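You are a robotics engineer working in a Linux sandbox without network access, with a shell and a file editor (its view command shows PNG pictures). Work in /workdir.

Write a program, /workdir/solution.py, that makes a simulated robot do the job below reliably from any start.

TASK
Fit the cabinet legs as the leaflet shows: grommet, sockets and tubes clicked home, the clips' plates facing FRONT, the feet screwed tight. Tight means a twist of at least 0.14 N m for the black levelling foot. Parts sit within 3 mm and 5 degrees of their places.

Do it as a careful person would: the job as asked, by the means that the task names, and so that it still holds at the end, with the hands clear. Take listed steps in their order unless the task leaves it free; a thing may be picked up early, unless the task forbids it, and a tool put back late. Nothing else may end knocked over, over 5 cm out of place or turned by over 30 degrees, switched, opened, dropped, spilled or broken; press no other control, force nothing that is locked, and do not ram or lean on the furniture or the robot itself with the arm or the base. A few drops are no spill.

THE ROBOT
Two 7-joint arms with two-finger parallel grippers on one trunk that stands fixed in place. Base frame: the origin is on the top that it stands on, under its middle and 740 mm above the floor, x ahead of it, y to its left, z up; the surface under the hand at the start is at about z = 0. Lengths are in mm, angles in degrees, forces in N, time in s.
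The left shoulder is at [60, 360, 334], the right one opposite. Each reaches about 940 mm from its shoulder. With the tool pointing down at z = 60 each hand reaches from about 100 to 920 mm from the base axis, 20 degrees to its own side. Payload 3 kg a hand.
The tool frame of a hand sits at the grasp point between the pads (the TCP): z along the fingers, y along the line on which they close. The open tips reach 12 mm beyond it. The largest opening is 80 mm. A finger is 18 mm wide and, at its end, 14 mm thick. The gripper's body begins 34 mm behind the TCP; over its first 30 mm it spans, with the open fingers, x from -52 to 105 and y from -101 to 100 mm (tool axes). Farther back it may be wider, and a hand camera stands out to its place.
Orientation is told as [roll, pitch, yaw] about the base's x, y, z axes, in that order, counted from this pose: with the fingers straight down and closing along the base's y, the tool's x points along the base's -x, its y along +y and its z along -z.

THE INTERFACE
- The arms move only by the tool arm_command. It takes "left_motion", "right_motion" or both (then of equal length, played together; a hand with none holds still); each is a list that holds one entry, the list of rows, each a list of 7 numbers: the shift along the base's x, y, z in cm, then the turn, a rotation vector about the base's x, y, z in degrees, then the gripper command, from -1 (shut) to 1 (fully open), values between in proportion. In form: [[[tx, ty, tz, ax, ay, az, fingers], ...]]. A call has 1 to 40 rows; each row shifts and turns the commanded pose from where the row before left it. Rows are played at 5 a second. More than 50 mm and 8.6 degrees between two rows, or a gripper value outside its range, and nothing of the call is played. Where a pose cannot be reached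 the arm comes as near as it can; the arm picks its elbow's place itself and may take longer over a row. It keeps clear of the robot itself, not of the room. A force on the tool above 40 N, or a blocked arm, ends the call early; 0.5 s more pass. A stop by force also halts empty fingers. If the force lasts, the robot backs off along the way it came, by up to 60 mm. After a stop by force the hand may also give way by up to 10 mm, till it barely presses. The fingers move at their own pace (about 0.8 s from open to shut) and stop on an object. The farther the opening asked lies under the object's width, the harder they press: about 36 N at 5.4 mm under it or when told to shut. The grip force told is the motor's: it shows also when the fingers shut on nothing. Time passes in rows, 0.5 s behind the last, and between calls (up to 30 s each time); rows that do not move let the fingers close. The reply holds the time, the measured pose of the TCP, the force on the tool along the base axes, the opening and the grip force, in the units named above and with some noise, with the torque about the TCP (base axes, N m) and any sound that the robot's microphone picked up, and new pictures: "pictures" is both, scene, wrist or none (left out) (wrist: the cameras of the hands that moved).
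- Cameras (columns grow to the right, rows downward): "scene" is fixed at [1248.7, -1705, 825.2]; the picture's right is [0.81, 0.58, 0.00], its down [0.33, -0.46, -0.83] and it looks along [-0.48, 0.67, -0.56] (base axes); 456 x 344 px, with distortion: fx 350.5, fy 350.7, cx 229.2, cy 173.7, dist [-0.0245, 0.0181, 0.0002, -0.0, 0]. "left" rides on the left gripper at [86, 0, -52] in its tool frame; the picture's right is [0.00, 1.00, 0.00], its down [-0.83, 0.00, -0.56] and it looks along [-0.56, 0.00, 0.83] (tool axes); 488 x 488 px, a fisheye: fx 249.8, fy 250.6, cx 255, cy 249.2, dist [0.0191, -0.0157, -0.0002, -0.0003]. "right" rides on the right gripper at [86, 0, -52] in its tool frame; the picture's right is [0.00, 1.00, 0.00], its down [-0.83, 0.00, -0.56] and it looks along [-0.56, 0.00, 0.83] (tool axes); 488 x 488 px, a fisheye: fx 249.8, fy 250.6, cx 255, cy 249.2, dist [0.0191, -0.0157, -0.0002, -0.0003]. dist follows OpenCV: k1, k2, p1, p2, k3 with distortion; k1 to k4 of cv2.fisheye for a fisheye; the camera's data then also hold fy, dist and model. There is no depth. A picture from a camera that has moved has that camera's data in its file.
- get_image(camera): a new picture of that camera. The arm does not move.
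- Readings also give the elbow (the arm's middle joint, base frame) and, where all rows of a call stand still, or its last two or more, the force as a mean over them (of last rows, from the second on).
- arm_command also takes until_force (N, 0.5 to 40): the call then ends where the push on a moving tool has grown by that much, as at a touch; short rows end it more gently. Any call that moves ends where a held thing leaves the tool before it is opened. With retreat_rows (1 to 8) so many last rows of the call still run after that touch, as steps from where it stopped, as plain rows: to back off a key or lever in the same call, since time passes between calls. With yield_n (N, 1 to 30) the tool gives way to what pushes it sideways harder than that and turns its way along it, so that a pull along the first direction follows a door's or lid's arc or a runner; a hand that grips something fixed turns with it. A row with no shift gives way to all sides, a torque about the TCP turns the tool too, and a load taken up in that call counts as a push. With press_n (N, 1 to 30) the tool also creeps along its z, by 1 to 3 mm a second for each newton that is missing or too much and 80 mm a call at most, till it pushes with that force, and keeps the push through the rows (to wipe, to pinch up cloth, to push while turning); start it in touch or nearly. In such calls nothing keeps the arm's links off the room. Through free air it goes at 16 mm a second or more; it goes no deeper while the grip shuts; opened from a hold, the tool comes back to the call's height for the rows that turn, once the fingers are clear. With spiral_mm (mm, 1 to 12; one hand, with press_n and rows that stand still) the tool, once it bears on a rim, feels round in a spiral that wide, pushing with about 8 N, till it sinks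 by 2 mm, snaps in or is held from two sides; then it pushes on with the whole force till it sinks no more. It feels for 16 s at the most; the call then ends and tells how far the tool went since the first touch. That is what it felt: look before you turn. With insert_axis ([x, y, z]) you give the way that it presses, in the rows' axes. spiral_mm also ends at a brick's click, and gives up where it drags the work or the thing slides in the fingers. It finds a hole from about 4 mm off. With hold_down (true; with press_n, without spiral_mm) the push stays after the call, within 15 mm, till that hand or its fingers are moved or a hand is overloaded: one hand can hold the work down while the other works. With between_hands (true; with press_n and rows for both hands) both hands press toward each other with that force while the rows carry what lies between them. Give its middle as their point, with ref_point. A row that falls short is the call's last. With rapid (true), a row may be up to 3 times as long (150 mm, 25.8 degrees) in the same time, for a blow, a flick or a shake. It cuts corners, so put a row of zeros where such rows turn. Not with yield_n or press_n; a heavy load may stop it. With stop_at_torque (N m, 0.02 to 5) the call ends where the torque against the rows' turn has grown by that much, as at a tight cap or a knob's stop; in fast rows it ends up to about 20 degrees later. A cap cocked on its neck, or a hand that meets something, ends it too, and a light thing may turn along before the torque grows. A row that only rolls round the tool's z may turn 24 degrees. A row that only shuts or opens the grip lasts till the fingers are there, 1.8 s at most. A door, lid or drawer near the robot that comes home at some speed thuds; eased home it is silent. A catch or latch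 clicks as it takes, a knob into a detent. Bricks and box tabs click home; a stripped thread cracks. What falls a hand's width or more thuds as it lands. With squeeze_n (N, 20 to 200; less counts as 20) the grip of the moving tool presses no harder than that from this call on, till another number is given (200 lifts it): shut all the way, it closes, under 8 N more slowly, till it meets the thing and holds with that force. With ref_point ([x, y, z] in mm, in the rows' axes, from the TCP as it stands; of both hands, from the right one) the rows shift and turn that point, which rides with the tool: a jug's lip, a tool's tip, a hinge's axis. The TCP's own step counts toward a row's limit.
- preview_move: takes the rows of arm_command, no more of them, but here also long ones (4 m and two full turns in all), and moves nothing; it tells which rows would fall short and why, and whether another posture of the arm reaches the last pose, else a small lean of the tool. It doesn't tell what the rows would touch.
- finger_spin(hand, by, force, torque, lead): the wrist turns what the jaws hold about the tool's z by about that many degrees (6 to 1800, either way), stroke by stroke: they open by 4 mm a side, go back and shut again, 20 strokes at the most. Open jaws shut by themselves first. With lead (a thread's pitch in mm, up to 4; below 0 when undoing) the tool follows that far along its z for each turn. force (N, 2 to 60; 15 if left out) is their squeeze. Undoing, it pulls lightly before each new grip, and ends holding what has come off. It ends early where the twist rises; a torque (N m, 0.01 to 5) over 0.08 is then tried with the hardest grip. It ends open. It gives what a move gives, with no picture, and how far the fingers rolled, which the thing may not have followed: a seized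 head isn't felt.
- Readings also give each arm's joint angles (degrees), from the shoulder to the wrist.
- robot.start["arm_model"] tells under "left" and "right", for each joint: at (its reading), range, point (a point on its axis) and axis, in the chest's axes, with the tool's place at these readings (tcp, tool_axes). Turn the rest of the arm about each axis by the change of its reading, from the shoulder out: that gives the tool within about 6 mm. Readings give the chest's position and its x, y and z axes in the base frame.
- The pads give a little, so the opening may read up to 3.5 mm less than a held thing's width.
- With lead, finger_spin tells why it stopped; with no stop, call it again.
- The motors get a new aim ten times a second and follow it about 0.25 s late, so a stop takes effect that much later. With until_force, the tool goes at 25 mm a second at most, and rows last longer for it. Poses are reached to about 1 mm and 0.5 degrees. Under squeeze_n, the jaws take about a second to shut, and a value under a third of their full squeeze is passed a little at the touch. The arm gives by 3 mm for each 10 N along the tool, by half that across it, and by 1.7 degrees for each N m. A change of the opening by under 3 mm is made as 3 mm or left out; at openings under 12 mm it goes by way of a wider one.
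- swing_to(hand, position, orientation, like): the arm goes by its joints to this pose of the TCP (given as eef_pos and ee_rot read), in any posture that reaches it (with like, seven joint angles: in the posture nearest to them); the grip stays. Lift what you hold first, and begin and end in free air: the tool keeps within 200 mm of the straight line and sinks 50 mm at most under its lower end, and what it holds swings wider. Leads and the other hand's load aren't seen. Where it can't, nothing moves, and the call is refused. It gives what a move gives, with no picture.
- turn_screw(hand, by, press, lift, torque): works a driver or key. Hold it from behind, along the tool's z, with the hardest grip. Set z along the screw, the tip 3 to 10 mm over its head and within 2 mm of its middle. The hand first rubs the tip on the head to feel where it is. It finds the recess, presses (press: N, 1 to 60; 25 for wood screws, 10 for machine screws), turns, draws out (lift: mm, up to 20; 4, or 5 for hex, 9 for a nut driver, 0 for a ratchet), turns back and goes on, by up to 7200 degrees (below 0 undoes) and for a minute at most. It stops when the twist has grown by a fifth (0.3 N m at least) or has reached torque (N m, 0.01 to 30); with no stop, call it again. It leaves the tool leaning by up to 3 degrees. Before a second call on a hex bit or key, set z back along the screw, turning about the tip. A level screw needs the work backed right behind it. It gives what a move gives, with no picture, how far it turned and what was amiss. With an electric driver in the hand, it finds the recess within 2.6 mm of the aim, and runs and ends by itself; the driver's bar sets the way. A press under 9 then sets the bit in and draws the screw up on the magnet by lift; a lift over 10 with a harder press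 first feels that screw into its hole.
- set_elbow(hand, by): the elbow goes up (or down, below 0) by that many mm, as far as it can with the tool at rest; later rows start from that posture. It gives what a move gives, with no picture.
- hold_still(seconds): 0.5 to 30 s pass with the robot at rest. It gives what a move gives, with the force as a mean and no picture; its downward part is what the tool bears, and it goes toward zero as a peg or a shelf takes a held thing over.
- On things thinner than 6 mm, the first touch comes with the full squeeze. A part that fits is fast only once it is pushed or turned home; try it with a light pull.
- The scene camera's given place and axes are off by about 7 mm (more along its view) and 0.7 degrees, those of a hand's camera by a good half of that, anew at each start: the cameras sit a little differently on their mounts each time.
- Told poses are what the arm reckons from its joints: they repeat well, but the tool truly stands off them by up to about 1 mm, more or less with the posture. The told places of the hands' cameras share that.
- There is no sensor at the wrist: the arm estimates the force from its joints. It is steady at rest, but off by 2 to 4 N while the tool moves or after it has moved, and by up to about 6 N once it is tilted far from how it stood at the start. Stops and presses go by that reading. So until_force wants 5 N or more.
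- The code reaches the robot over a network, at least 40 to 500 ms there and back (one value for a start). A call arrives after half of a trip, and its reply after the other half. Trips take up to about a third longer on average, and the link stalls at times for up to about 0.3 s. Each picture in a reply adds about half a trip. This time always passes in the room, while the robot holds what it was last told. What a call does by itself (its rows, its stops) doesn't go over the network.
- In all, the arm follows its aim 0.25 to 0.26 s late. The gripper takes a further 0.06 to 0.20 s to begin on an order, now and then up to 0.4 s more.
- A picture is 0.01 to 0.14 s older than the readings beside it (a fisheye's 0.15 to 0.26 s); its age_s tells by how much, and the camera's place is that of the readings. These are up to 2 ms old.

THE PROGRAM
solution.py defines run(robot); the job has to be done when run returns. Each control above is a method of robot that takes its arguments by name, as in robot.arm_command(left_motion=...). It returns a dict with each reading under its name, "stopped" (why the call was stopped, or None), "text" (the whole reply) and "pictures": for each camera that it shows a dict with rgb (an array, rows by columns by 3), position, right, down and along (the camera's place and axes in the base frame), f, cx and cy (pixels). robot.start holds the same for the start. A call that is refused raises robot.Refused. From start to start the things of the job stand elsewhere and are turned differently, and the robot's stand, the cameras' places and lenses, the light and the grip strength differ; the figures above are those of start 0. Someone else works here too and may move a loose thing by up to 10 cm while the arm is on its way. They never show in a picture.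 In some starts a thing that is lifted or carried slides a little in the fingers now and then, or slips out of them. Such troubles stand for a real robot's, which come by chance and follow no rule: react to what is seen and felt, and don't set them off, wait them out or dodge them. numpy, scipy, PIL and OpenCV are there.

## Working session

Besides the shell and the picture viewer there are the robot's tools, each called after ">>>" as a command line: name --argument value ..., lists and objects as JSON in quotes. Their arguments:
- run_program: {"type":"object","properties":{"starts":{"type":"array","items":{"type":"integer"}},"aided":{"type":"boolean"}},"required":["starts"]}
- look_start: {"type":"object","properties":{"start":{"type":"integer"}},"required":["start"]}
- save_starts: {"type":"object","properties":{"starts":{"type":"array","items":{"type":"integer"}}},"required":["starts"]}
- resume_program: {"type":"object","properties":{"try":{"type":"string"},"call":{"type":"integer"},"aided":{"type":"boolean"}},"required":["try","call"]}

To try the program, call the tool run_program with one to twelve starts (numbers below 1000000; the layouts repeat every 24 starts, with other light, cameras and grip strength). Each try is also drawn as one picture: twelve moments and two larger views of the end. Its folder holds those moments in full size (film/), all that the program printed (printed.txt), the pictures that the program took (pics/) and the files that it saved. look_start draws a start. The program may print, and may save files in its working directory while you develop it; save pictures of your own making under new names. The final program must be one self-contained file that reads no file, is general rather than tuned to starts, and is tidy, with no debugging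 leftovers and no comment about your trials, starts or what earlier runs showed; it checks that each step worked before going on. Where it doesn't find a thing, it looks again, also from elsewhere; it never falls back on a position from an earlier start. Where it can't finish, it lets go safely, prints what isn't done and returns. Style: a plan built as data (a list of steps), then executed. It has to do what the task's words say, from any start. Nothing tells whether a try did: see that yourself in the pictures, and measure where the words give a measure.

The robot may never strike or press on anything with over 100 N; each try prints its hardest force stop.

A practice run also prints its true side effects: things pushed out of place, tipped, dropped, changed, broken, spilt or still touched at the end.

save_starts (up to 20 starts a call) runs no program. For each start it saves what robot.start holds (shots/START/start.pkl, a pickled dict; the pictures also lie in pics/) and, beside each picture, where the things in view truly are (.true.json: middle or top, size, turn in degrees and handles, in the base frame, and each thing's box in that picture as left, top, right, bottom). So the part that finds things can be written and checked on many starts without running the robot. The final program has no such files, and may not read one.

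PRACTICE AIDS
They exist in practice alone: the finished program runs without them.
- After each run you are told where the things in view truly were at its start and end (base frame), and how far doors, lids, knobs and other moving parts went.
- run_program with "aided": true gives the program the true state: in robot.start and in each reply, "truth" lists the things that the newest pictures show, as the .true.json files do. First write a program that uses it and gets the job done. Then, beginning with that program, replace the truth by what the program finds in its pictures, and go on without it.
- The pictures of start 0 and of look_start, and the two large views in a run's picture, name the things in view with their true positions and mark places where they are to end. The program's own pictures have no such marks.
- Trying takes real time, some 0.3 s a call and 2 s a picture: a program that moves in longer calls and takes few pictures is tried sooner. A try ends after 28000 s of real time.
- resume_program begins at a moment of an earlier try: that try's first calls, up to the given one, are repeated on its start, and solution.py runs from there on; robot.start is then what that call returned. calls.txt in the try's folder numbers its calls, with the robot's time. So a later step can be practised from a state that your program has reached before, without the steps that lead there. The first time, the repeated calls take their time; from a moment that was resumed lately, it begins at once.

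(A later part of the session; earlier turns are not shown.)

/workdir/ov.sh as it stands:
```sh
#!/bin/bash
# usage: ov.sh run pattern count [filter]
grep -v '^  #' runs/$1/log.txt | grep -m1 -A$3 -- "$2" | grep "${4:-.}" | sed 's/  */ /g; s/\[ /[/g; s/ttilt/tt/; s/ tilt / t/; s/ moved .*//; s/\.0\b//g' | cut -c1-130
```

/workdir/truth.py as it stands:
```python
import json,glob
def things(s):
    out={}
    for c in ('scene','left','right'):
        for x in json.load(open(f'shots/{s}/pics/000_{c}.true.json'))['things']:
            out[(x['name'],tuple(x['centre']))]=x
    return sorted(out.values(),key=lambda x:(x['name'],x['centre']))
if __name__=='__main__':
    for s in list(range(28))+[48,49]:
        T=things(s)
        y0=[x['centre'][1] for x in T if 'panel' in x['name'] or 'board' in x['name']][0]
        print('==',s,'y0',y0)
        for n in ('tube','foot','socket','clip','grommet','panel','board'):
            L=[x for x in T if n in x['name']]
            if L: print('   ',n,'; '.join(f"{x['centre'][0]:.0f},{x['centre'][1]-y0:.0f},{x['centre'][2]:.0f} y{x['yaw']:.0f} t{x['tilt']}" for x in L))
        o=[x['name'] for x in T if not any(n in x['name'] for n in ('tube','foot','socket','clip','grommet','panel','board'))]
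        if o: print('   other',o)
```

```bash
cd /workdir; ./ov.sh 018_start21 'STEP click_in tube' 140 'STEP\|GRASP\|SETBACK\|INSPECT\|evid' | head -70; echo; ./ov.sh 018_start9 'STEP click_in tube' 200 'STEP\|GRASP\|SETBACK' | head -50
```

```text
STEP click_in tube right rear at call 168
GRASP left [449.7 449.9 87. -92. 0. 0. ] open 58 release None grip 78 merit 7.5
 evid 0.7 1 tube [449.7 450.2 53.1] t0 sup 0.63 ERR [-0.3 0.2 0.1] tt 0
STEP click_in tube right front at call 188
GRASP left [390.1 468.4 27.8 96. 40. -0. ] open 58 release 0 grip 78 merit -18.1
 evid 0.64 3 tube [390. 434.3 27.1] t89.8 sup 0.64 ERR [-1. -0.7 0.1] tt 90
INSPECT tube [390. 434.3 26.8] t90 sup 0.60 ERR [-1. -0.7 -0.2] tt 90 heading 96
GRASP left [386.4 468.1 27.8 96.1 40. 0. ] open 58 release 0 grip 78 merit -18.1
 evid 0 1 tube [390.7 433.7 27. ] t90 sup 0.60 ERR [-0.3 -1.3 -0. ] tt 90
GRASP left [540.4 99.9 105. -133.4 0. 0. ] open 58 release None grip 78 merit 15.3
 evid 0.71 1 tube [540.8 99.4 70.9] t0 sup 1.00 ERR [-0.2 -0.6 -0.1] tt 0
STEP click_in tube left front at call 237
GRASP left [447. 354.7 27.8 -12.2 5. 0. ] open 58 release 90 grip 32 merit -56.8
 evid 0.38 4 tube [459.7 353.2 27.6] t90.2 sup 0.62 ERR [-0.3 -0.8 0.6] tt 90
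INSPECT tube [459.7 353.2 26.8] t90 sup 0.56 ERR [-0.3 -0.8 -0.2] tt 90 heading -12
GRASP left [448. 355.7 27.8 -11.9 5. 0. ] open 58 release 90 grip 32 merit -56.8
 evid -0.35 1 tube [460.2 353.7 26.8] t90 sup 0.56 ERR [0.2 -0.3 -0.2] tt 90
SETBACK a tube is the other way round
 evid 0 4 tube [390.8 343. 26.8] t90 sup 0.59 ERR [0.8 -0. -0.2] tt 90
 evid 0 4 tube [459.2 353.1 26.8] t90 sup 0.57 ERR [-0.8 -0.9 -0.2] tt 90
STEP click_in tube left front at call 264
GRASP left [433.7 358.2 27.8 -11.2 15. 0. ] open 46 release 90 grip 18 merit -56.6
 evid 0.29 4 tube [459.9 353.3 27.6] t90.1 sup 0.62 ERR [-0.1 -0.7 0.6] tt 90
INSPECT tube [459.9 353.3 26.8] t90 sup 0.57 ERR [-0.1 -0.7 -0.2] tt 90 heading -12
GRASP left [434.5 358.8 27.8 -12.1 15. 0. ] open 58 release 90 grip 18 merit -56.7
 evid -0.11 1 tube [460.4 353.8 26.8] t90 sup 0.57 ERR [0.4 -0.2 -0.2] tt 90
GRASP left [392.5 376.9 27.8 87.1 35. -0. ] open 58 release 0 grip 78 merit -17
 evid 0.63 3 tube [388.9 343. 27. ] t89.8 sup 0.68 ERR [-1.1 -0. -0. ] tt 90
INSPECT tube [388.9 343. 26.8] t90 sup 0.59 ERR [-1.1 -0. -0.2] tt 90 heading 86
GRASP left [391.1 376.9 27.8 86.3 35. 0. ] open 58 release 0 grip 78 merit -17
 evid 0 1 tube [389.4 342.7 26.8] t90 sup 0.59 ERR [-0.6 -0.3 -0.2] tt 90
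GRASP left [500.6 60. 105. -139.2 0. 0. ] open 58 release None grip 78 merit 16
 evid 0.7 1 tube [501.2 60. 70.9] t0 sup 1.00 ERR [0.2 -0. -0.1] tt 0
STEP click_in tube left rear at call 343
GRASP left [489.5 136.4 45.8 18.7 0. 0. ] open 58 release 90 grip 32 merit -44
 evid 0.87 4 tube [497.4 149.1 45. ] t89.4 sup 0.71 ERR [-0.6 0.1 -0. ] tt 90
INSPECT tube [497.4 149.1 44.8] t90 sup 1.00 ERR [-0.6 0.1 -0.2] tt 90 heading 18
GRASP left [486. 145.3 45.8 18.2 0. 0. ] open 58 release 90 grip 32 merit -44.1
 evid 0.48 1 tube [498.2 149. 44.7] t90 sup 1.00 ERR [0.2 0. -0.3] tt 90
GRASP left [489.1 135.5 45.8 18.7 0. 0. ] open 58 release 90 grip 32 merit -44
 evid 0.75 4 tube [499.9 139.8 45. ] t89.7 sup 0.72 ERR [-0.1 -0.2 0. ] tt 90
INSPECT tube [499.9 139.8 44.8] t90 sup 1.00 ERR [-0.1 -0.2 -0.2] tt 90 heading 19
GRASP left [488.6 135.9 45.8 18.9 0. 0. ] open 58 release 90 grip 32 merit -44
 evid 0.48 1 tube [500.9 139.9 44.7] t90 sup 1.00 ERR [0.9 -0.1 -0.3] tt 90
GRASP left [488.9 136.4 45.8 18.4 0. 0. ] open 58 release 90 grip 32 merit -44
 evid 0.89 3 tube [499.8 140.5 45.2] t89.9 sup 0.74 ERR [-0.2 -0.5 0.2] tt 90
INSPECT tube [499.8 140.5 44.8] t90 sup 1.00 ERR [-0.2 -0.5 -0.2] tt 90 heading 18
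GRASP left [488.4 136.7 45.8 18.4 0. 0. ] open 58 release 90 grip 32 merit -44
 evid 0.4 1 tube [500.8 140.8 44.7] t90 sup 1.00 ERR [0.8 -0.2 -0.3] tt 90
GRASP left [489.4 136.2 45.8 18.8 0. 0. ] open 58 release 90 grip 32 merit -44
 evid 0.88 4 tube [500.4 140.1 45.1] t89.6 sup 0.71 ERR [0.4 0.1 0.1] tt 90
INSPECT tube [500.4 140.1 44.8] t90 sup 1.00 ERR [0.4 0.1 -0.2] tt 90 heading 19
GRASP left [489. 136.3 45.8 18.7 0. 0. ] open 58 release 90 grip 32 merit -44
 evid 0.48 1 tube [501.3 140.3 44.7] t90 sup 1.00 ERR [1.3 0.3 -0.3] tt 90
GRASP left [489.6 136.5 45.8 18.3 0. 0. ] open 58 release 90 grip 32 merit -44
 evid 0.85 3 tube [500.6 140.1 45.3] t89.9 sup 0.70 ERR [-0.4 0.1 0.3] tt 90
INSPECT tube [500.6 140.1 44.8] t90 sup 1.00 ERR [-0.4 0.1 -0.2] tt 90 heading 18
GRASP left [489.2 136.3 45.8 18.4 0. 0. ] open 58 release 90 grip 32 merit -44
 evid 0.44 1 tube [501.6 140.2 44.7] t90 sup 1.00 ERR [0.6 0.2 -0.3] tt 90
GRASP left [488.1 136.8 45.8 18.3 0. 0. ] open 58 release 90 grip 32 merit -44
 evid 0.84 3 tube [498.6 140.9 45.1] t89.9 sup 0.73 ERR [-0.4 -0.1 0.1] tt 90
INSPECT tube [498.6 140.9 44.8] t90 sup 1.00 ERR [-0.4 -0.1 -0.2] tt 90 heading 19
GRASP left [487.3 137.1 45.8 18.6 0. 0. ] open 58 release 90 grip 32 merit -44
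 evid 0.48 1 tube [499.5 141. 44.7] t90 sup 1.00 ERR [0.5 0. -0.3] tt 90
SETBACK no tube comes to hand
 evid 0 4 tube [500.8 140.8 44.8] t90 sup 0.62 ERR [-0.2 -0.2 -0.2] tt 90
STEP click_in tube left rear at call 509
GRASP left [489.5 137. 45.8 18.5 0. 0. ] open 58 release 90 grip 32 merit -44
 evid 0.97 3 tube [500.5 140.6 45.1] t89.9 sup 0.73 ERR [-0.5 -0.4 0.1] tt 90
INSPECT tube [500.5 140.6 44.8] t90 sup 0.62 ERR [-0.5 -0.4 -0.2] tt 90 heading 18

STEP click_in tube right rear at call 152
GRASP right [389.4 266.5 27.8 86.3 0. 0. ] open 58 release 90 grip 78 merit -52.2
GRASP left [392.5 266.4 27.8 -89.8 5. 0. ] open 58 release 90 grip 78 merit -54.4
GRASP left [509.8 -14.9 45.8 -204.9 -15. 0. ] open 58 release 0 grip 54 merit -15.5
GRASP right [510.1 -15.5 45.8 155.1 -15. 0. ] open 58 release 0 grip 54 merit -14.6
GRASP right [501.8 -89.4 105. 16.5 0. 0. ] open 58 release None grip 78 merit 15.6
STEP click_in tube right front at call 240
GRASP right [350.4 216.8 27.8 142.6 30. 0. ] open 58 release 0 grip 72 merit -28.6
GRASP left [349.2 212.7 27.8 -38.1 10. 0. ] open 58 release 90 grip 18 merit -47.5
GRASP left [532.9 1.5 45.8 -160.3 -15. 0. ] open 58 release 0 grip 78 merit -37.7
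GRASP right [533.9 1.6 45.8 199.2 -15. 0. ] open 58 release 0 grip 78 merit -34.6
GRASP right [501.8 -49. 105. 20.1 0. 0. ] open 58 release None grip 78 merit 15.3
STEP click_in tube left front at call 328
GRASP left [428.9 313. 27.8 3.7 0. 0. ] open 58 release 90 grip 18 merit -52.1
GRASP left [430.6 302. 27.8 3.6 0. 0. ] open 58 release 90 grip 18 merit -49.8
GRASP left [534.5 -8.3 45.8 -175.4 -15. 0. ] open 58 release 0 grip 78 merit -21.6
GRASP right [535.9 -7.7 45.8 184.7 -15. 0. ] open 58 release 0 grip 78 merit -21.5
GRASP right [502.6 -49.8 105. 20. 0. 0. ] open 58 release None grip 78 merit 15.3
STEP click_in tube left rear at call 415
GRASP left [476.5 198.9 27.8 32.4 25. 0. ] open 58 release 0 grip 72 merit -48.4
GRASP left [473.9 194.9 27.8 -147.7 0. 0. ] open 58 release 90 grip 18 merit -54.6
GRASP left [500.7 -10.3 45.8 20.4 0. 0. ] open 58 release 90 grip 44 merit -44.4
GRASP right [487.3 -5.7 45.8 20.5 0. 0. ] open 58 release 90 grip 32 merit -43.5
GRASP right [501.9 -8.9 45.8 23.4 0. 0. ] open 58 release 90 grip 44 merit -43.4
GRASP right [502.3 -9.5 45.8 23.3 0. 0. ] open 58 release 90 grip 44 merit -43.3
GRASP right [509.5 -3.1 45.8 38.5 0. 0. ] open 58 release 90 grip 54 merit -43.3
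GRASP right [509.1 -3. 45.8 38.6 0. 0. ] open 58 release 90 grip 54 merit -43.3
GRASP right [514. 6.4 45.8 53.4 0. 0. ] open 58 release 90 grip 64 merit -43.3
GRASP right [514.7 5.6 45.8 52.4 0. 0. ] open 58 release 90 grip 64 merit -43.3
GRASP right [575.6 -89.6 45.8 -0.8 40. 0. ] open 58 release 0 grip 78 merit -11.5
GRASP right [575. -99.9 45.8 -1. 45. -0. ] open 58 release 0 grip 78 merit -11.4
SETBACK no tube comes to hand
STEP click_in tube left rear at call 599
GRASP right [542.3 -88.4 105. 14.4 0. 0. ] open 58 release None grip 78 merit 16
STEP slip_on clip left front at call 617
GRASP right [575.1 -404.1 29. 131.7 0. 0. ] open 67 release None grip 20 merit 9.6
STEP face_front clip left front at call 634
STEP slip_on clip right front at call 637
GRASP right [561. -489.5 29. -0.4 0. 0. ] open 67 release None grip 20 merit 9.3
STEP face_front clip right front at call 654
STEP start_thread foot right rear at call 666
GRASP left [689. 245.9 43.9 -115.3 0. 0. ] open 76 release None grip 35 merit 6.1
STEP run_down foot right rear at call 682
STEP tighten foot right rear at call 710
STEP start_thread foot left rear at call 774
GRASP left [561.3 249. 43.9 -117.5 0. 0. ] open 76 release None grip 35 merit 10.4
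STEP run_down foot left rear at call 789
STEP tighten foot left rear at call 817
STEP start_thread foot right front at call 844
GRASP left [642. 337.7 43.9 -107.2 0. 0. ] open 76 release 0 grip 35 merit -6.1
```

```bash
cd /workdir; cat src/b_shapes.py | sed -n 60,229p; cat t_plan.py lay.py
```

```text
def box_edges(low, high, spacing):
    """Points along the twelve edges of a box, and the edges' directions."""
    points, directions = [], []
    for axis in range(3):
        count = max(1, int((high[axis] - low[axis]) / spacing))
        spans = [(low[k], high[k]) for k in range(3)]
        spans[axis] = low[axis] + (np.arange(count) + 0.5) / count * (high[axis] - low[axis])
        points += list(itertools.product(*spans))
        directions += [np.eye(3)[axis]] * 4 * count
    return np.array(points, float), np.array(directions)


# ---------------------------------------------------------------------------- the parts

class Shape:
    """A turned part, given by its (radius, height) profile, perhaps with boxes joined on.

    A third entry in a profile corner marks a rim that shows in pictures: 0 for any contrast,
    1 where the picture is lighter outside the rim, -1 where it is darker there.
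    """

    MARGIN, CELL = 60.0, 0.25
    SIGHT_STEPS = np.cumsum(np.linspace(0.8, 5.0, 34))

    def __init__(self, name, profile, usual_tilts=(0,), fallen_tilts=(), pale=False, boxes=()):
        self.name, self.pale, self.boxes = name, pale, boxes
        self.usual_tilts, self.fallen_tilts = usual_tilts, fallen_tilts
        self.profile = np.array([corner[:2] for corner in profile], float)
        self.radius, self.height = self.profile.max(0)
        self.middle = np.array([0, 0, self.height / 2])
        self.depths = self._depth_table()
        self.rims = self._rims([corner for corner in profile if len(corner) == 3])
        self.skin = self._skin()
        self.reach = np.linalg.norm(self.skin - self.middle, axis=1).max()

    def _depth_table(self):
        size = ((self.profile.max(0) + 2 * self.MARGIN) / self.CELL).astype(int)
        solid = np.zeros(size[::-1], np.uint8)
        for mirror in (1, -1):
            corners = (self.profile * (mirror, 1) + self.MARGIN) / self.CELL
            cv2.fillPoly(solid, [np.round(corners).astype(np.int32)], 1)
        inside, outside = (cv2.distanceTransform(m, cv2.DIST_L2, 5) for m in (solid, 1 - solid))
        return (inside - outside - solid) * self.CELL

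    def _rims(self, corners):
        points, directions, signs = [], [], []
        for radius, height, sign in corners:
            angles = np.linspace(0, 2 * np.pi, max(20, int(2 * radius)), endpoint=False)
            cos, sin, zero = np.cos(angles), np.sin(angles), 0 * angles
            points.append(np.stack([radius * cos, radius * sin, zero + height], 1))
            directions.append(np.stack([-sin, cos, zero], 1))
            signs.append(zero + sign)
        for low, high in self.boxes:
            on_edges, along_edges = box_edges(low, high, 2.5)
            points.append(on_edges)
            directions.append(along_edges)
            signs.append(np.zeros(len(on_edges)))
        return tuple(np.concatenate(column) for column in (points, directions, signs))

    def _skin(self):
        """Points all over the outer surface."""
        points = [box_edges(low, high, 4.0)[0] for low, high in self.boxes]
        angles = np.linspace(0, 2 * np.pi, 16, endpoint=False)
        for first, second in zip(self.profile, self.profile[1:]):
            if second[1] >= first[1]:
                count = 1 + int(np.linalg.norm(second - first) / 10)
                for radius, height in np.linspace(second, first, count, endpoint=False):
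                    points.append(np.stack([radius * np.cos(angles), radius * np.sin(angles),
                                            np.full(16, height)], 1))
        return np.concatenate(points)

    def depth(self, points):
        """How deep points of the part's frame lie in it; below zero, how far outside."""
        rows, columns = self.depths.shape
        column = (np.hypot(points[..., 0], points[..., 1]) + self.MARGIN) / self.CELL
        row = (points[..., 2] + self.MARGIN) / self.CELL
        depth = self.depths[np.clip(row + 0.5, 0, rows - 1).astype(int),
                            np.clip(column + 0.5, 0, columns - 1).astype(int)]
        for low, high in self.boxes:
            depth = np.maximum(depth, box_depth(points, low, high))
        return depth

    def edges(self, eye):
        """The edges that show from an eye in the part's frame: points, directions, signs."""
        points, directions, signs = ([column] for column in self.rims)
        off_axis, towards = np.hypot(eye[0], eye[1]) + 1e-9, np.arctan2(eye[1], eye[0])
        for first, second in zip(self.profile, self.profile[1:]):
            spread, rise = second - first
            if rise < 6:
                continue
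            cosine = (first[0] + spread / rise * (eye[2] - first[1])) / off_axis
            if abs(cosine) < 0.97:
                line = np.linspace(first, second, int(rise / 2.5) + 2)[1:-1]
                for angle in (towards + np.arccos(cosine), towards - np.arccos(cosine)):
                    plane = np.array([[np.cos(angle), np.sin(angle), 0], UP])
                    points.append(line @ plane)
                    directions.append(np.tile(unit((second - first) @ plane), (len(line), 1)))
                    signs.append(np.zeros(len(line)))
        points, directions, signs = (np.concatenate(c) for c in (points, directions, signs))
        sights = points[:, None] + unit(eye - points)[:, None] * self.SIGHT_STEPS[:, None]
        shown = self.depth(sights).max(1) < 0.2
        return points[shown], directions[shown], signs[shown]


def hole_shape(radius):
    return Shape("hole", [(radius, -1), (radius + 1, -1), (radius + 1, 0), (radius, 0, 1)])


GROMMET = Shape("grommet", [(18.5, 0), (21.5, 0, 0), (21.5, 12), (28, 12, 0), (28, 15, 0), (22.5, 15),
                            (22.5, 26, 0), (17.5, 26, 1), (17.5, 14), (18.5, 1.5, 1)],
                fallen_tilts=(25, 62, 118, 155, 180), pale=True)
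SOCKET = Shape("socket", [(0, 0), (7, 0), (7, 9.5), (30.9, 9.5, 0), (30.9, 12), (22.5, 14), (22.5, 38, 0),
                          (19.6, 38), (18.2, 36.4, 1), (18.2, 13), (0, 13)],
               fallen_tilts=(21, 40, 95, 109, 160, 180))
TUBE = Shape("tube", [(0, 0), (16.8, 0), (17.8, 1.3, 0), (17.8, 88, 0), (13.6, 88), (12.3, 86.5, 1),
                      (12.2, 60), (0, 60)],
             usual_tilts=(0, 90), fallen_tilts=(15, 75, 105, 180))
CLIP = Shape("clip", [(19.6, 0), (22.7, 0, 0), (22.7, 16, 0), (19.6, 16), (18.4, 14.6, 1), (18.4, 1.4, 1)],
             pale=True, boxes=[((20, -8, 0), (32, 8, 16)), ((31, -20.5, 0), (35, 20.5, 16))])
FOOT = Shape("foot", [(0, 0), (11, 0.3, 0), (11, 18), (26.7, 27.6, 0), (26.4, 41.6, 0), (21, 42, -1), (0, 42)],
             usual_tilts=(0, 63), fallen_tilts=(20, 78, 90, 160, 180))
PEG_HOLE, WASTE_HOLE = hole_shape(7.1), hole_shape(21.4)


@dataclass(frozen=True)
class Fit:
    """How a part is handled and where it goes."""
    base: Shape | None      # the part that it goes into or onto; None for a hole
    entry: float            # the height of its lower end over the panel as it meets that
    seat: float             # the same when it is home
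    grips: tuple            # (height on the part, width) of the grip as it stands, then of others
    releases: tuple         # the tilts in which it may be set down


FITS = {
    GROMMET: Fit(None, 0, -12, ((29, 45), (13.5, 56)), (0, 80)),
    SOCKET: Fit(None, 0, -9.6, ((32, 45), (11, 62)), (0, 21, 109)),
    TUBE: Fit(SOCKET, 28.4, 4, ((78, 36), *((height, 36) for height in (72, 64, 54, 44, 32, 18))), (0, 90)),
    CLIP: Fit(TUBE, 92, 28.4, ((20, 45),), (0,)),
    FOOT: Fit(TUBE, 92, 72, ((35, 54),), (0, 62, 85)),
}
THREAD_PITCH, THREAD_TURN, TIGHT = 3.0, 3 * 360.0, 0.14


@dataclass(eq=False)
class Thing:
    shape: Shape
    pose: np.ndarray
    support: float = 1.0

    @property
    def middle(self):
        return apply(self.pose, self.shape.middle)

    @property
    def skin(self):
        return apply(self.pose, self.shape.skin)

    def depth(self, points):
        return self.shape.depth(apply(inverse(self.pose), points))

    def hides(self, points, eye):
        """Which of the points lie behind this thing, seen from the eye."""
        rays = unit(eye - points)
        nearest = ((self.middle - points) * rays).sum(1)
        steps = np.maximum(nearest[:, None] + np.linspace(-1, 1, 31) * self.shape.reach, 3.0)
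        return self.depth(points[:, None] + rays[:, None] * steps[..., None]).max(1) > -0.5

from lay import *
from multiprocessing import Pool
def one(a):
    s,seed=a; j=job_for(s,seed); out=[]; j.busy=j.hands[0]
    for shape,places in ((GROMMET,['middle']),(SOCKET,["left front", "left rear", "right front", "right rear"]),(TUBE,["right rear", "right front", "left front", "left rear"]),(CLIP,["left front", "right front"]),(FOOT,["right rear", "left rear", "right front", "left front"])):
        for pl in places:
            try: g=j.best_grasp([t for t in j.loose if t.shape is shape],pl)
            except Setback as e: out.append('NONE'); continue
            room=j.column_room(g.stance,g.opening,j.obstacles(but=g.thing))
            if g.release is not None or room<6 or g.stance[4]: out.append(f"{shape.name[0]}{g.hand.side[0]} p{g.stance[4]:.0f}>{g.release} g{inverse(g.held.pose)[2,3]:.0f} r{room:.0f}")
            j.loose.remove(g.thing); j.fitted[shape,pl]=seated(j.panel,shape,pl); j.busy=g.hand
    return f"{s}: "+' | '.join(out)
if __name__=='__main__':
    t=time.time()
    with Pool(2) as p:
        for r in p.map(one,[(s,0) for s in range(24)]): print(r)
    print(time.time()-t)
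from off import *
import truth as TR, types
def from_truth(t,flip=0):
    k=t['name'].split()[-1]
    if k not in SH: return None
    s=SH[k]; c=np.array(t['centre'],float)
    if t['tilt']<5: R=turn(t['yaw']-90 if k=='clip' else 0); c=c-(R[:,0]*6 if k=='clip' else 0)
    else: R=turn(t['yaw']+180*flip if k=='tube' else t['yaw']-90,t['tilt'])
    return Thing(s,pose(c-R@s.middle,R))
def job_for(s,seed=0):
    rng=np.random.default_rng(seed*100+s)
    rb=types.SimpleNamespace(start=pickle.load(open(f'shots/{s}/start.pkl','rb'))); rb.start.setdefault('stopped',None); rb.start.setdefault('text','')
    j=Job(rb); T=TR.things(s); p=(480,[t for t in T if 'panel' in t['name'] or 'board' in t['name']][0]['centre'][1])
    j.panel=pose((p[0],p[1],27))
    for h in j.hands: h.panel=j.panel
    j.loose=[x for x in (from_truth(t,rng.integers(2)) for t in T) if x]
    return j
if __name__=='__main__':
    ims=[]
    for s in range(24):
        j=job_for(s); im=np.full((400,400,3),255,'u1'); y0=j.panel[1,3]
        f=lambda p:np.stack([400-(p[...,1]-y0-180),780-p[...,0]-20],-1).astype(np.int32)
        for q in f(apply(j.panel,j.FIXTURES)): cv2.circle(im,tuple(q),1,(180,180,180),-1)
        for t in j.loose: cv2.fillConvexPoly(im,cv2.convexHull(f(t.skin)),{TUBE:(0,0,200),FOOT:(200,0,0)}.get(t.shape,(0,150,0)) if tilt_of(t.pose)>5 else (90,90,90))
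        cv2.putText(im,f'{s} y0={y0:.0f}',(5,25),0,0.9,(0,0,0),2); cv2.rectangle(im,(0,0),(399,399),(0,0,0),2); ims.append(cv2.resize(im,(250,250),interpolation=cv2.INTER_AREA))
    sheet(ims,6)
```

```bash
cd /workdir; grep -n -B7 -A1 'SETBACK' runs/018_start11/log.txt | sed 's/ tilt / t/; s/ttilt/tt/; s/  */ /g; s/\[ /[/g; s/ F \[[^]]*\] Mz [^ ]* gap [^ ]*//; s/ T \[.*//' | cut -c1-260 | head -60
```

```text
279- #203 t415/844 l 6 [381.9 408.5 194.5] [0.2 -30.2 -118.3] q [-13, -12, -6, 154, 22, 63, -151] T 
280- #204 t417/846 l 8 [381.6 407.8 194.4] [0.2 -0.1 -118.1] q [-12, -26, 4, 168, 4, 38, -129] T 
281- #205 t420/849 l 12 [337.8 383.4 193.9] [0. 0.2 -177.3] q [27, -45, -42, 174, -39, 49, -156] T 
282- #206 t421/850 l 11 [337.8 383.5 193.9] [-0.2 4.2 -177.2] q [40, -61, -60, 174, -61, 61, -142] ["left hand out of reach, approached as far as the arm can: row 2 (row 2: the arm would meet the robot's body; short by 0.0 mm and 5.0 degrees)"] T 
283- #207 t422/851 l 11 [337.7 383.5 193.9] [-0.2 4.2 -177.2] q [40, -61, -60, 174, -61, 61, -142] ["left hand out of reach, approached as far as the arm can: row 2 (row 2: the arm would meet the robot's body; short by 0.0 mm and 6.0 degrees)"] T 
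284- #208 t423/852 l 11 [337.7 383.5 193.9] [-0.2 4.2 -177.2] q [40, -61, -60, 174, -61, 61, -142] ["left hand out of reach, approached as far as the arm can: row 2 (row 2: the arm would meet the robot's body; short by 0.0 mm and 6.0 degrees)"] T 
285- #209 t425/854 l 5 [337.9 383.2 193.9] [-0.2 0.1 -177.2] q [43, -59, -61, 171, -57, 64, -142] T 
286:SETBACK the left hand does not get to where it should
287- #210 t427/856 l 9 [337.5 382.9 223.8] [-0.2 0.1 -177.2] q [42, -63, -55, 170, -52, 69, -144] T 
--
440-GRASP left [345.7 383.7 27.8 -177. 50. 0. ] open 58 release 0 grip 64 merit -34.7
441- #324 t652/1179 l 8 [379.5 413.1 162. ] [0.4 0.2 -117. ] q [-23, -20, 17, 170, 12, 30, -135] T 
442- #325 t655/1182 l 12 [346.1 384.2 157.6] [-0.3 0. -177.1] q [-38, -33, 45, 174, 39, 37, -208]
443- #326 t656/1183 l 11 [347.7 383.5 158.5] [-0.2 0.7 -177.1] q [-39, -33, 47, 174, 41, 37, -209] ['left hand out of reach, approached as far as the arm can: row 2 (row 2: joint 4, 7 at its end (1 is at the shoulder); short by 1.0 mm and 6.0 degrees)']
444- #327 t657/1184 l 11 [350. 382.9 158.4] [-0.5 1.1 -177. ] q [-39, -33, 47, 174, 41, 37, -208] ['left hand out of reach, approached as far as the arm can: row 2 (row 2: joint 4, 7 at its end (1 is at the shoulder); short by 1.0 mm and 6.0 degrees)']
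445- #328 t658/1185 l 11 [352.2 383. 158.4] [-0.4 1.8 -177. ] q [-39, -33, 47, 174, 42, 36, -209] ['left hand out of reach, approached as far as the arm can: row 2 (row 2: joint 4, 7 at its end (1 is at the shoulder); short by 1.0 mm and 6.0 degrees)']
446- #329 t660/1187 l 5 [346.9 384.1 158.6] [-0.3 0. -177. ] q [-39, -33, 47, 174, 40, 38, -208]
447:SETBACK the left hand does not get to where it should
448- #330 t662/1189 l 9 [346.3 384. 188.4] [-0.3 0. -177. ] q [-37, -41, 42, 173, 37, 46, -207]
--
470-GRASP left [345.8 383.6 27.8 -177. 50. 0. ] open 58 release 0 grip 64 merit -45.1
471- #342 t681/1209 l 8 [379.4 412.4 160.7] [0.3 -0.4 -116.9] q [-12, -20, 3, 170, 3, 30, -129] T 
472- #343 t684/1212 l 12 [345.8 383.5 158.2] [-0.4 0.2 -176.8] q [30, -34, -47, 174, -42, 38, -154]
473- #344 t685/1213 l 11 [345.7 383.3 158.1] [-0.2 3.3 -177.1] q [39, -43, -61, 174, -59, 44, -144] ["left hand out of reach, approached as far as the arm can: row 2 (row 2: the arm would meet the robot's body; short by 0.0 mm and 5.0 degrees)"]
474- #345 t686/1214 l 10 [345.7 383.2 158.1] [-0.2 3.2 -177.1] q [39, -43, -61, 174, -59, 44, -144] ["left hand out of reach, approached as far as the arm can: row 2 (row 2: the arm would meet the robot's body; short by 0.0 mm and 7.0 degrees)"]
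475- #346 t687/1215 l 10 [345.7 383.2 158.1] [-0.2 3.2 -177.1] q [39, -43, -61, 174, -59, 44, -144] ["left hand out of reach, approached as far as the arm can: row 2 (row 2: the arm would meet the robot's body; short by 0.0 mm and 7.0 degrees)"]
476- #347 t688/1217 l 5 [345.9 383.5 158. ] [-0.6 0.3 -176.8] q [41, -42, -61, 172, -55, 47, -144]
477:SETBACK the left hand does not get to where it should
478- #348 t691/1219 l 9 [345.7 384.1 188.8] [-0.6 0.3 -176.7] q [39, -49, -56, 171, -51, 54, -146]
```

```bash
cd /workdir; grep -n -B16 -A22 'SETBACK' runs/018_start13/log.txt | sed 's/ tilt / t/; s/ttilt/tt/; s/  */ /g; s/\[ /[/g; s/ q \[[^]]*\]//; s/\.0\([,)]\)/\1/g' | cut -c1-260 | head -60
```

```text
115- #81 t202/313 r 5 [475.8 -294.6 75.4] [0. 0. 38.6] F [-0.2 2.2 1.1] Mz 0.07 gap 67.0 T [('so', 475, -295, 29, 90, 0)]
116- #82 t205/316 r 10{'until_force': 6.0} [476. -295.9 41.3] [0. 0. 39.1] F [-1.9 0.5 0.4] Mz 0.09 gap 67.0 T [('so', 475, -295, 29, 90, 0)]
117- #83 t207/325 r 3 [476. -295.9 41.3] [0. 0. 39.1] F [-1.8 1. 0.6] Mz 0.08 gap 44.3 T [('so', 476, -296, 29, 89, 1)]
118- #84 t209/334 r 7 [476. -295.8 55. ] [0. 0. 39.1] F [1.3 2. 0.2] Mz -0.25 gap 44.3 T [('so', 476, -296, 43, 89, 1)]
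119- #85 t212/339 r 6 [475.8 -295.7 85.6] [0. 0. 39.1] F [-0.2 1.5 -1.1] Mz -0.14 gap 44.3 T [('so', 476, -296, 74, 89, 1)]
120- #86 t216/348 r 20 [563.5 188.1 109.9] [0.2 0.3 32.4] F [0.1 1.1 0.2] Mz 0.07 gap 44.3 T [('so', 563, 188, 98, 82, 1)]
121- #87 pic 24
122-HOLD socket [563.8 187.2 97.9] t0.3 sup 1.00 ERR [-0.2 0.2 -0.1] tt 1 sup 0.71 shift [0.2 -1. -1.1]
123-REFIND hole [561.8 189.3 27. ] t0.0 sup 0.79 moved [-0.5 0.2 0. ]
124- #88 t219/357 r 7 [560.7 190.2 66. ] [-0.4 0.4 32.4] F [-0.7 0.6 0.8] Mz 0.02 gap 44.3 T [('so', 561, 190, 54, 82, 1)]
125- #89 t221/365 r 5 [561.4 190.1 63.5] [0.1 0.4 32.9] F [0.2 0.4 0.5] Mz 0.03 gap 44.3 T [('so', 562, 190, 52, 83, 1)]
126- #90 t223/374 r 6{'until_force': 6.0} [561.9 191. 53.8] [0.1 0.4 32.4] F [0.9 1.9 -1.2] Mz 0.08 gap 44.3 STOP stopped in row 5 (right hand): the force on the tool changed by as much as was asked; the commanded pose now lies on the row's line, as far along 
127- #91 t226/391 r 12{'press_n': 22} [563.8 191.5 49.3] [0.2 -0.2 32.4] F [-5.4 -4.3 20.6] Mz 0.1 gap 44.3 T [('so', 563, 191, 38, 82, 4)]
128- #92 t230/407 r 12{'press_n': 27} [563.8 191.5 49.1] [0.2 -0.3 32.5] F [-8.4 -8.5 28.7] Mz 0.13 gap 44.3 T [('so', 563, 191, 38, 82, 3)]
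129- #93 t233/425 r 12{'press_n': 30} [563.8 191.6 49. ] [0.2 -0.4 32.5] F [-9.3 -9.3 30.4] Mz 0.13 gap 44.3 T [('so', 563, 191, 38, 82, 3)]
130- #94 t234/431 r 3{'until_force': 6} [562.9 191.2 49.1] [0.2 0. 32.6] F [-3.5 1.4 -0.6] Mz 0.16 gap 44.3 STOP stopped in row 2 (right hand): the force on the tool changed by as much as was asked; the commanded pose now lies on the row's line, as far along a
131:SETBACK the socket does not click
132- #95 t237/443 r 9 [561.4 189.5 74.9] [0.3 0.5 32.6] F [0.1 -1.6 -9.9] Mz -0.08 gap 44.3 T [('so', 561, 189, 63, 82, 2)]
133- #96 t239/451 r 5 [562.9 189.6 78.2] [0.3 0.5 32.5] F [-2.3 -3.5 -10. ] Mz -0.15 gap 44.3 T [('so', 562, 189, 67, 82, 2)]
134- #97 t241/459 r 5 [562.7 191. 79.9] [-0.1 0. 32.4] F [-1.6 -4.9 -10.2] Mz -0.1 gap 44.3 T [('so', 562, 190, 68, 82, 2)]
135- #98 t244/476 r 10 [540.8 12.9 92. ] [0. 0.2 23. ] F [-0.2 0.8 -0.7] Mz 0.01 gap 43.1 T [('so', 547, 15, 76, 70, 19)]
136- #99 t246/480 r 5 [539.9 10.1 88.2] [0. 0.2 22.5] F [-2.5 0.2 0.1] Mz 0.1 gap 43.1 T [('so', 546, 12, 72, 70, 19)]
137- #100 pic 25
138-HOLD socket [546. 11.6 72.2] t19.1 sup 1.00 ERR [0. -0.4 0.2] tt 19 sup 0.78 shift [-6.5 0. 4. ]
139- #101 t249/487 r 7 [538.4 9.4 74.9] [0. 19.3 22.3] F [-1.8 1.1 0.9] Mz 0.17 gap 43.1 T [('so', 539, 9, 57, 68, 1)]
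140- #102 t251/493 r 5{'until_force': 5} [539.7 10.6 63.4] [0. 19.3 22.3] F [0.6 0.2 0.3] Mz 0.0 gap 43.1 STOP stopped in row 5 (right hand): the force on the tool changed by as much as was asked; the commanded pose now lies on the row's line, as far along as 
141- #103 t252/500 r 2 [539.7 10.6 63.3] [0. 19.3 22.3] F [0.8 0.6 -0.3] Mz 0.01 gap 63.2 T [('so', 541, 10, 46, 68, 0)]
142- #104 t255/504 r 7 [539.9 10.2 94.7] [0. 19.3 22.3] F [-0.8 0.9 0.7] Mz -0.14 gap 63.2 T [('so', 541, 10, 46, 68, 0)]
143-STEP click_in socket left front at call 104
144-GRASP right [540.6 10. 59. 22.6 0. 0. ] open 67 release None grip 32 merit 15.3
145- #105 t258/508 r 5 [540.1 10.4 98.5] [0. 19.3 22.3] F [0.2 0.7 -0.2] Mz -0.18 gap 63.2 T [('so', 541, 10, 46, 68, 0)]
146- #106 t261/511 r 7 [540. 9.8 101. ] [0. -0.1 22.8] F [-1.5 -0.7 -0.8] Mz 0.04 gap 63.2 T [('so', 541, 10, 46, 68, 0)]
147- #107 t262/512 r 2 [540. 9.7 100.9] [0. -0.1 22.7] F [-1.4 -0.7 -0.7] Mz 0.03 gap 67.0 T [('so', 541, 10, 46, 68, 0)]
148- #108 pic 26
149-REFIND socket [540.8 9.2 46. ] t0.0 sup 0.74 ERR [-0.2 -0.8 -0. ] tt 0 moved [0.1 -0.8 -0. ]
150- #109 t264/515 r 5 [541.1 9.6 92.5] [0. -0.1 22.7] F [0.8 1.7 -0.1] Mz 0.05 gap 67.0 T [('so', 541, 10, 46, 68, 0)]
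151- #110 t267/519 r 10{'until_force': 6.0} [541.3 9.3 59.6] [0. -0.1 22.7] F [0.4 0.7 0.3] Mz 0.06 gap 67.0 T [('so', 541, 10, 46, 68, 0)]
152- #111 t269/525 r 3 [541.4 9.5 59.8] [0. 0.2 22.5] F [0.1 1.8 -0.5] Mz 0.0 gap 43.1 T [('so', 541, 9, 46, 67, 0)]
153- #112 t271/538 r 7 [541.3 9.8 73.6] [0. 0.2 22.5] F [0.9 0.5 -2. ] Mz -0.16 gap 43.1 T [('so', 541, 9, 60, 67, 0)]
```

```bash
cd /workdir; ./ov.sh 018_start11 'STEP click_in tube' 100 'STEP\|GRASP\|SETBACK\|INSPECT' | head -36; grep -h "out of reach" runs/018_start*/log.txt | grep -o "row [0-9]*: [^;]*" | sed 's/row [0-9]*: //' | sort | uniq -c; grep -c "out of reach" runs/018_start*/log.txt
```

```text
STEP click_in tube right rear at call 148
GRASP left [449.5 315.5 87. -111.5 0. 0. ] open 58 release None grip 78 merit 8.9
STEP click_in tube right front at call 173
GRASP left [450.5 400.1 87. -99.1 0. 0. ] open 58 release None grip 78 merit 9.5
STEP click_in tube left front at call 193
GRASP left [333.5 379.8 27.8 -178. 45. 0. ] open 46 release 0 grip 78 merit -51
INSPECT tube [365.7 384.5 26.8] t90 sup 0.60 ERR [-0.3 -0.5 -0.2] tt 90 heading -177
GRASP left [337.7 383.2 27.8 -177.2 55. 0. ] open 46 release 0 grip 72 merit -48.5
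SETBACK the left hand does not get to where it should
STEP click_in tube left front at call 213
GRASP left [370.8 310.1 27.8 -46.5 10. 0. ] open 58 release 90 grip 54 merit -55.3
INSPECT tube [378.9 304. 26.8] t90 sup 0.61 ERR [-0.1 0. -0.2] tt 90 heading 133
GRASP left [372.1 311.3 27.8 -47.3 10. 0. ] open 58 release 90 grip 54 merit -54.5
GRASP left [470.3 74.2 45.8 28.8 -15. -0. ] open 58 release 0 grip 78 merit -18.6
INSPECT tube [500.3 90.5 44.8] t90 sup 1.00 ERR [0.3 -0.5 -0.2] tt 90 heading -151
GRASP left [470.5 74. 45.8 29. -15. 0. ] open 58 release 0 grip 78 merit -18.7
GRASP left [540.2 9.5 105. -141.1 0. 0. ] open 58 release None grip 78 merit 16
STEP click_in tube left rear at call 314
GRASP left [345.7 383.6 27.8 -177.2 50. 0. ] open 58 release 0 grip 64 merit -34.7
INSPECT tube [365.7 384.7 26.8] t90 sup 0.60 ERR [-0.3 -0.3 -0.2] tt 90 heading -177
GRASP left [345.7 383.7 27.8 -177. 50. 0. ] open 58 release 0 grip 64 merit -34.7
SETBACK the left hand does not get to where it should
STEP click_in tube left rear at call 333
GRASP left [345.7 383.7 27.8 -177. 50. 0. ] open 58 release 0 grip 64 merit -44.7
INSPECT tube [365.7 384.7 26.8] t90 sup 0.60 ERR [-0.3 -0.3 -0.2] tt 90 heading -177
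GRASP left [345.8 383.6 27.8 -177. 50. 0. ] open 58 release 0 grip 64 merit -45.1
SETBACK the left hand does not get to where it should
STEP click_in tube left rear at call 351
GRASP left [331.8 382.9 27.8 3. 10. 0. ] open 58 release 90 grip 78 merit -52
INSPECT tube [365.6 384.8 26.8] t90 sup 0.60 ERR [-0.4 -0.2 -0.2] tt 90 heading -177
GRASP left [331.7 383. 27.8 2.9 10. 0. ] open 58 release 90 grip 78 merit -52.1
GRASP left [467. 82.1 45.8 13.3 -15. 0. ] open 58 release 0 grip 78 merit -23.6
INSPECT tube [500.9 89.9 44.8] t90 sup 1.00 ERR [-0.1 -0.1 -0.2] tt 90 heading -167
GRASP left [467.8 82.1 45.8 13.3 -15. -0. ] open 58 release 0 grip 78 merit -23.8
GRASP left [499.2 -29.7 105. -146.6 0. 0. ] open 58 release None grip 78 merit 15.3
      3 joint 4, 7 at its end (1 is at the shoulder)
      6 the arm would meet the robot's body
runs/018_start11/log.txt:9
runs/018_start13/log.txt:0
runs/018_start17/log.txt:0
runs/018_start20/log.txt:0
runs/018_start21/log.txt:0
runs/018_start23/log.txt:0
runs/018_start7/log.txt:0
runs/018_start9/log.txt:0
```

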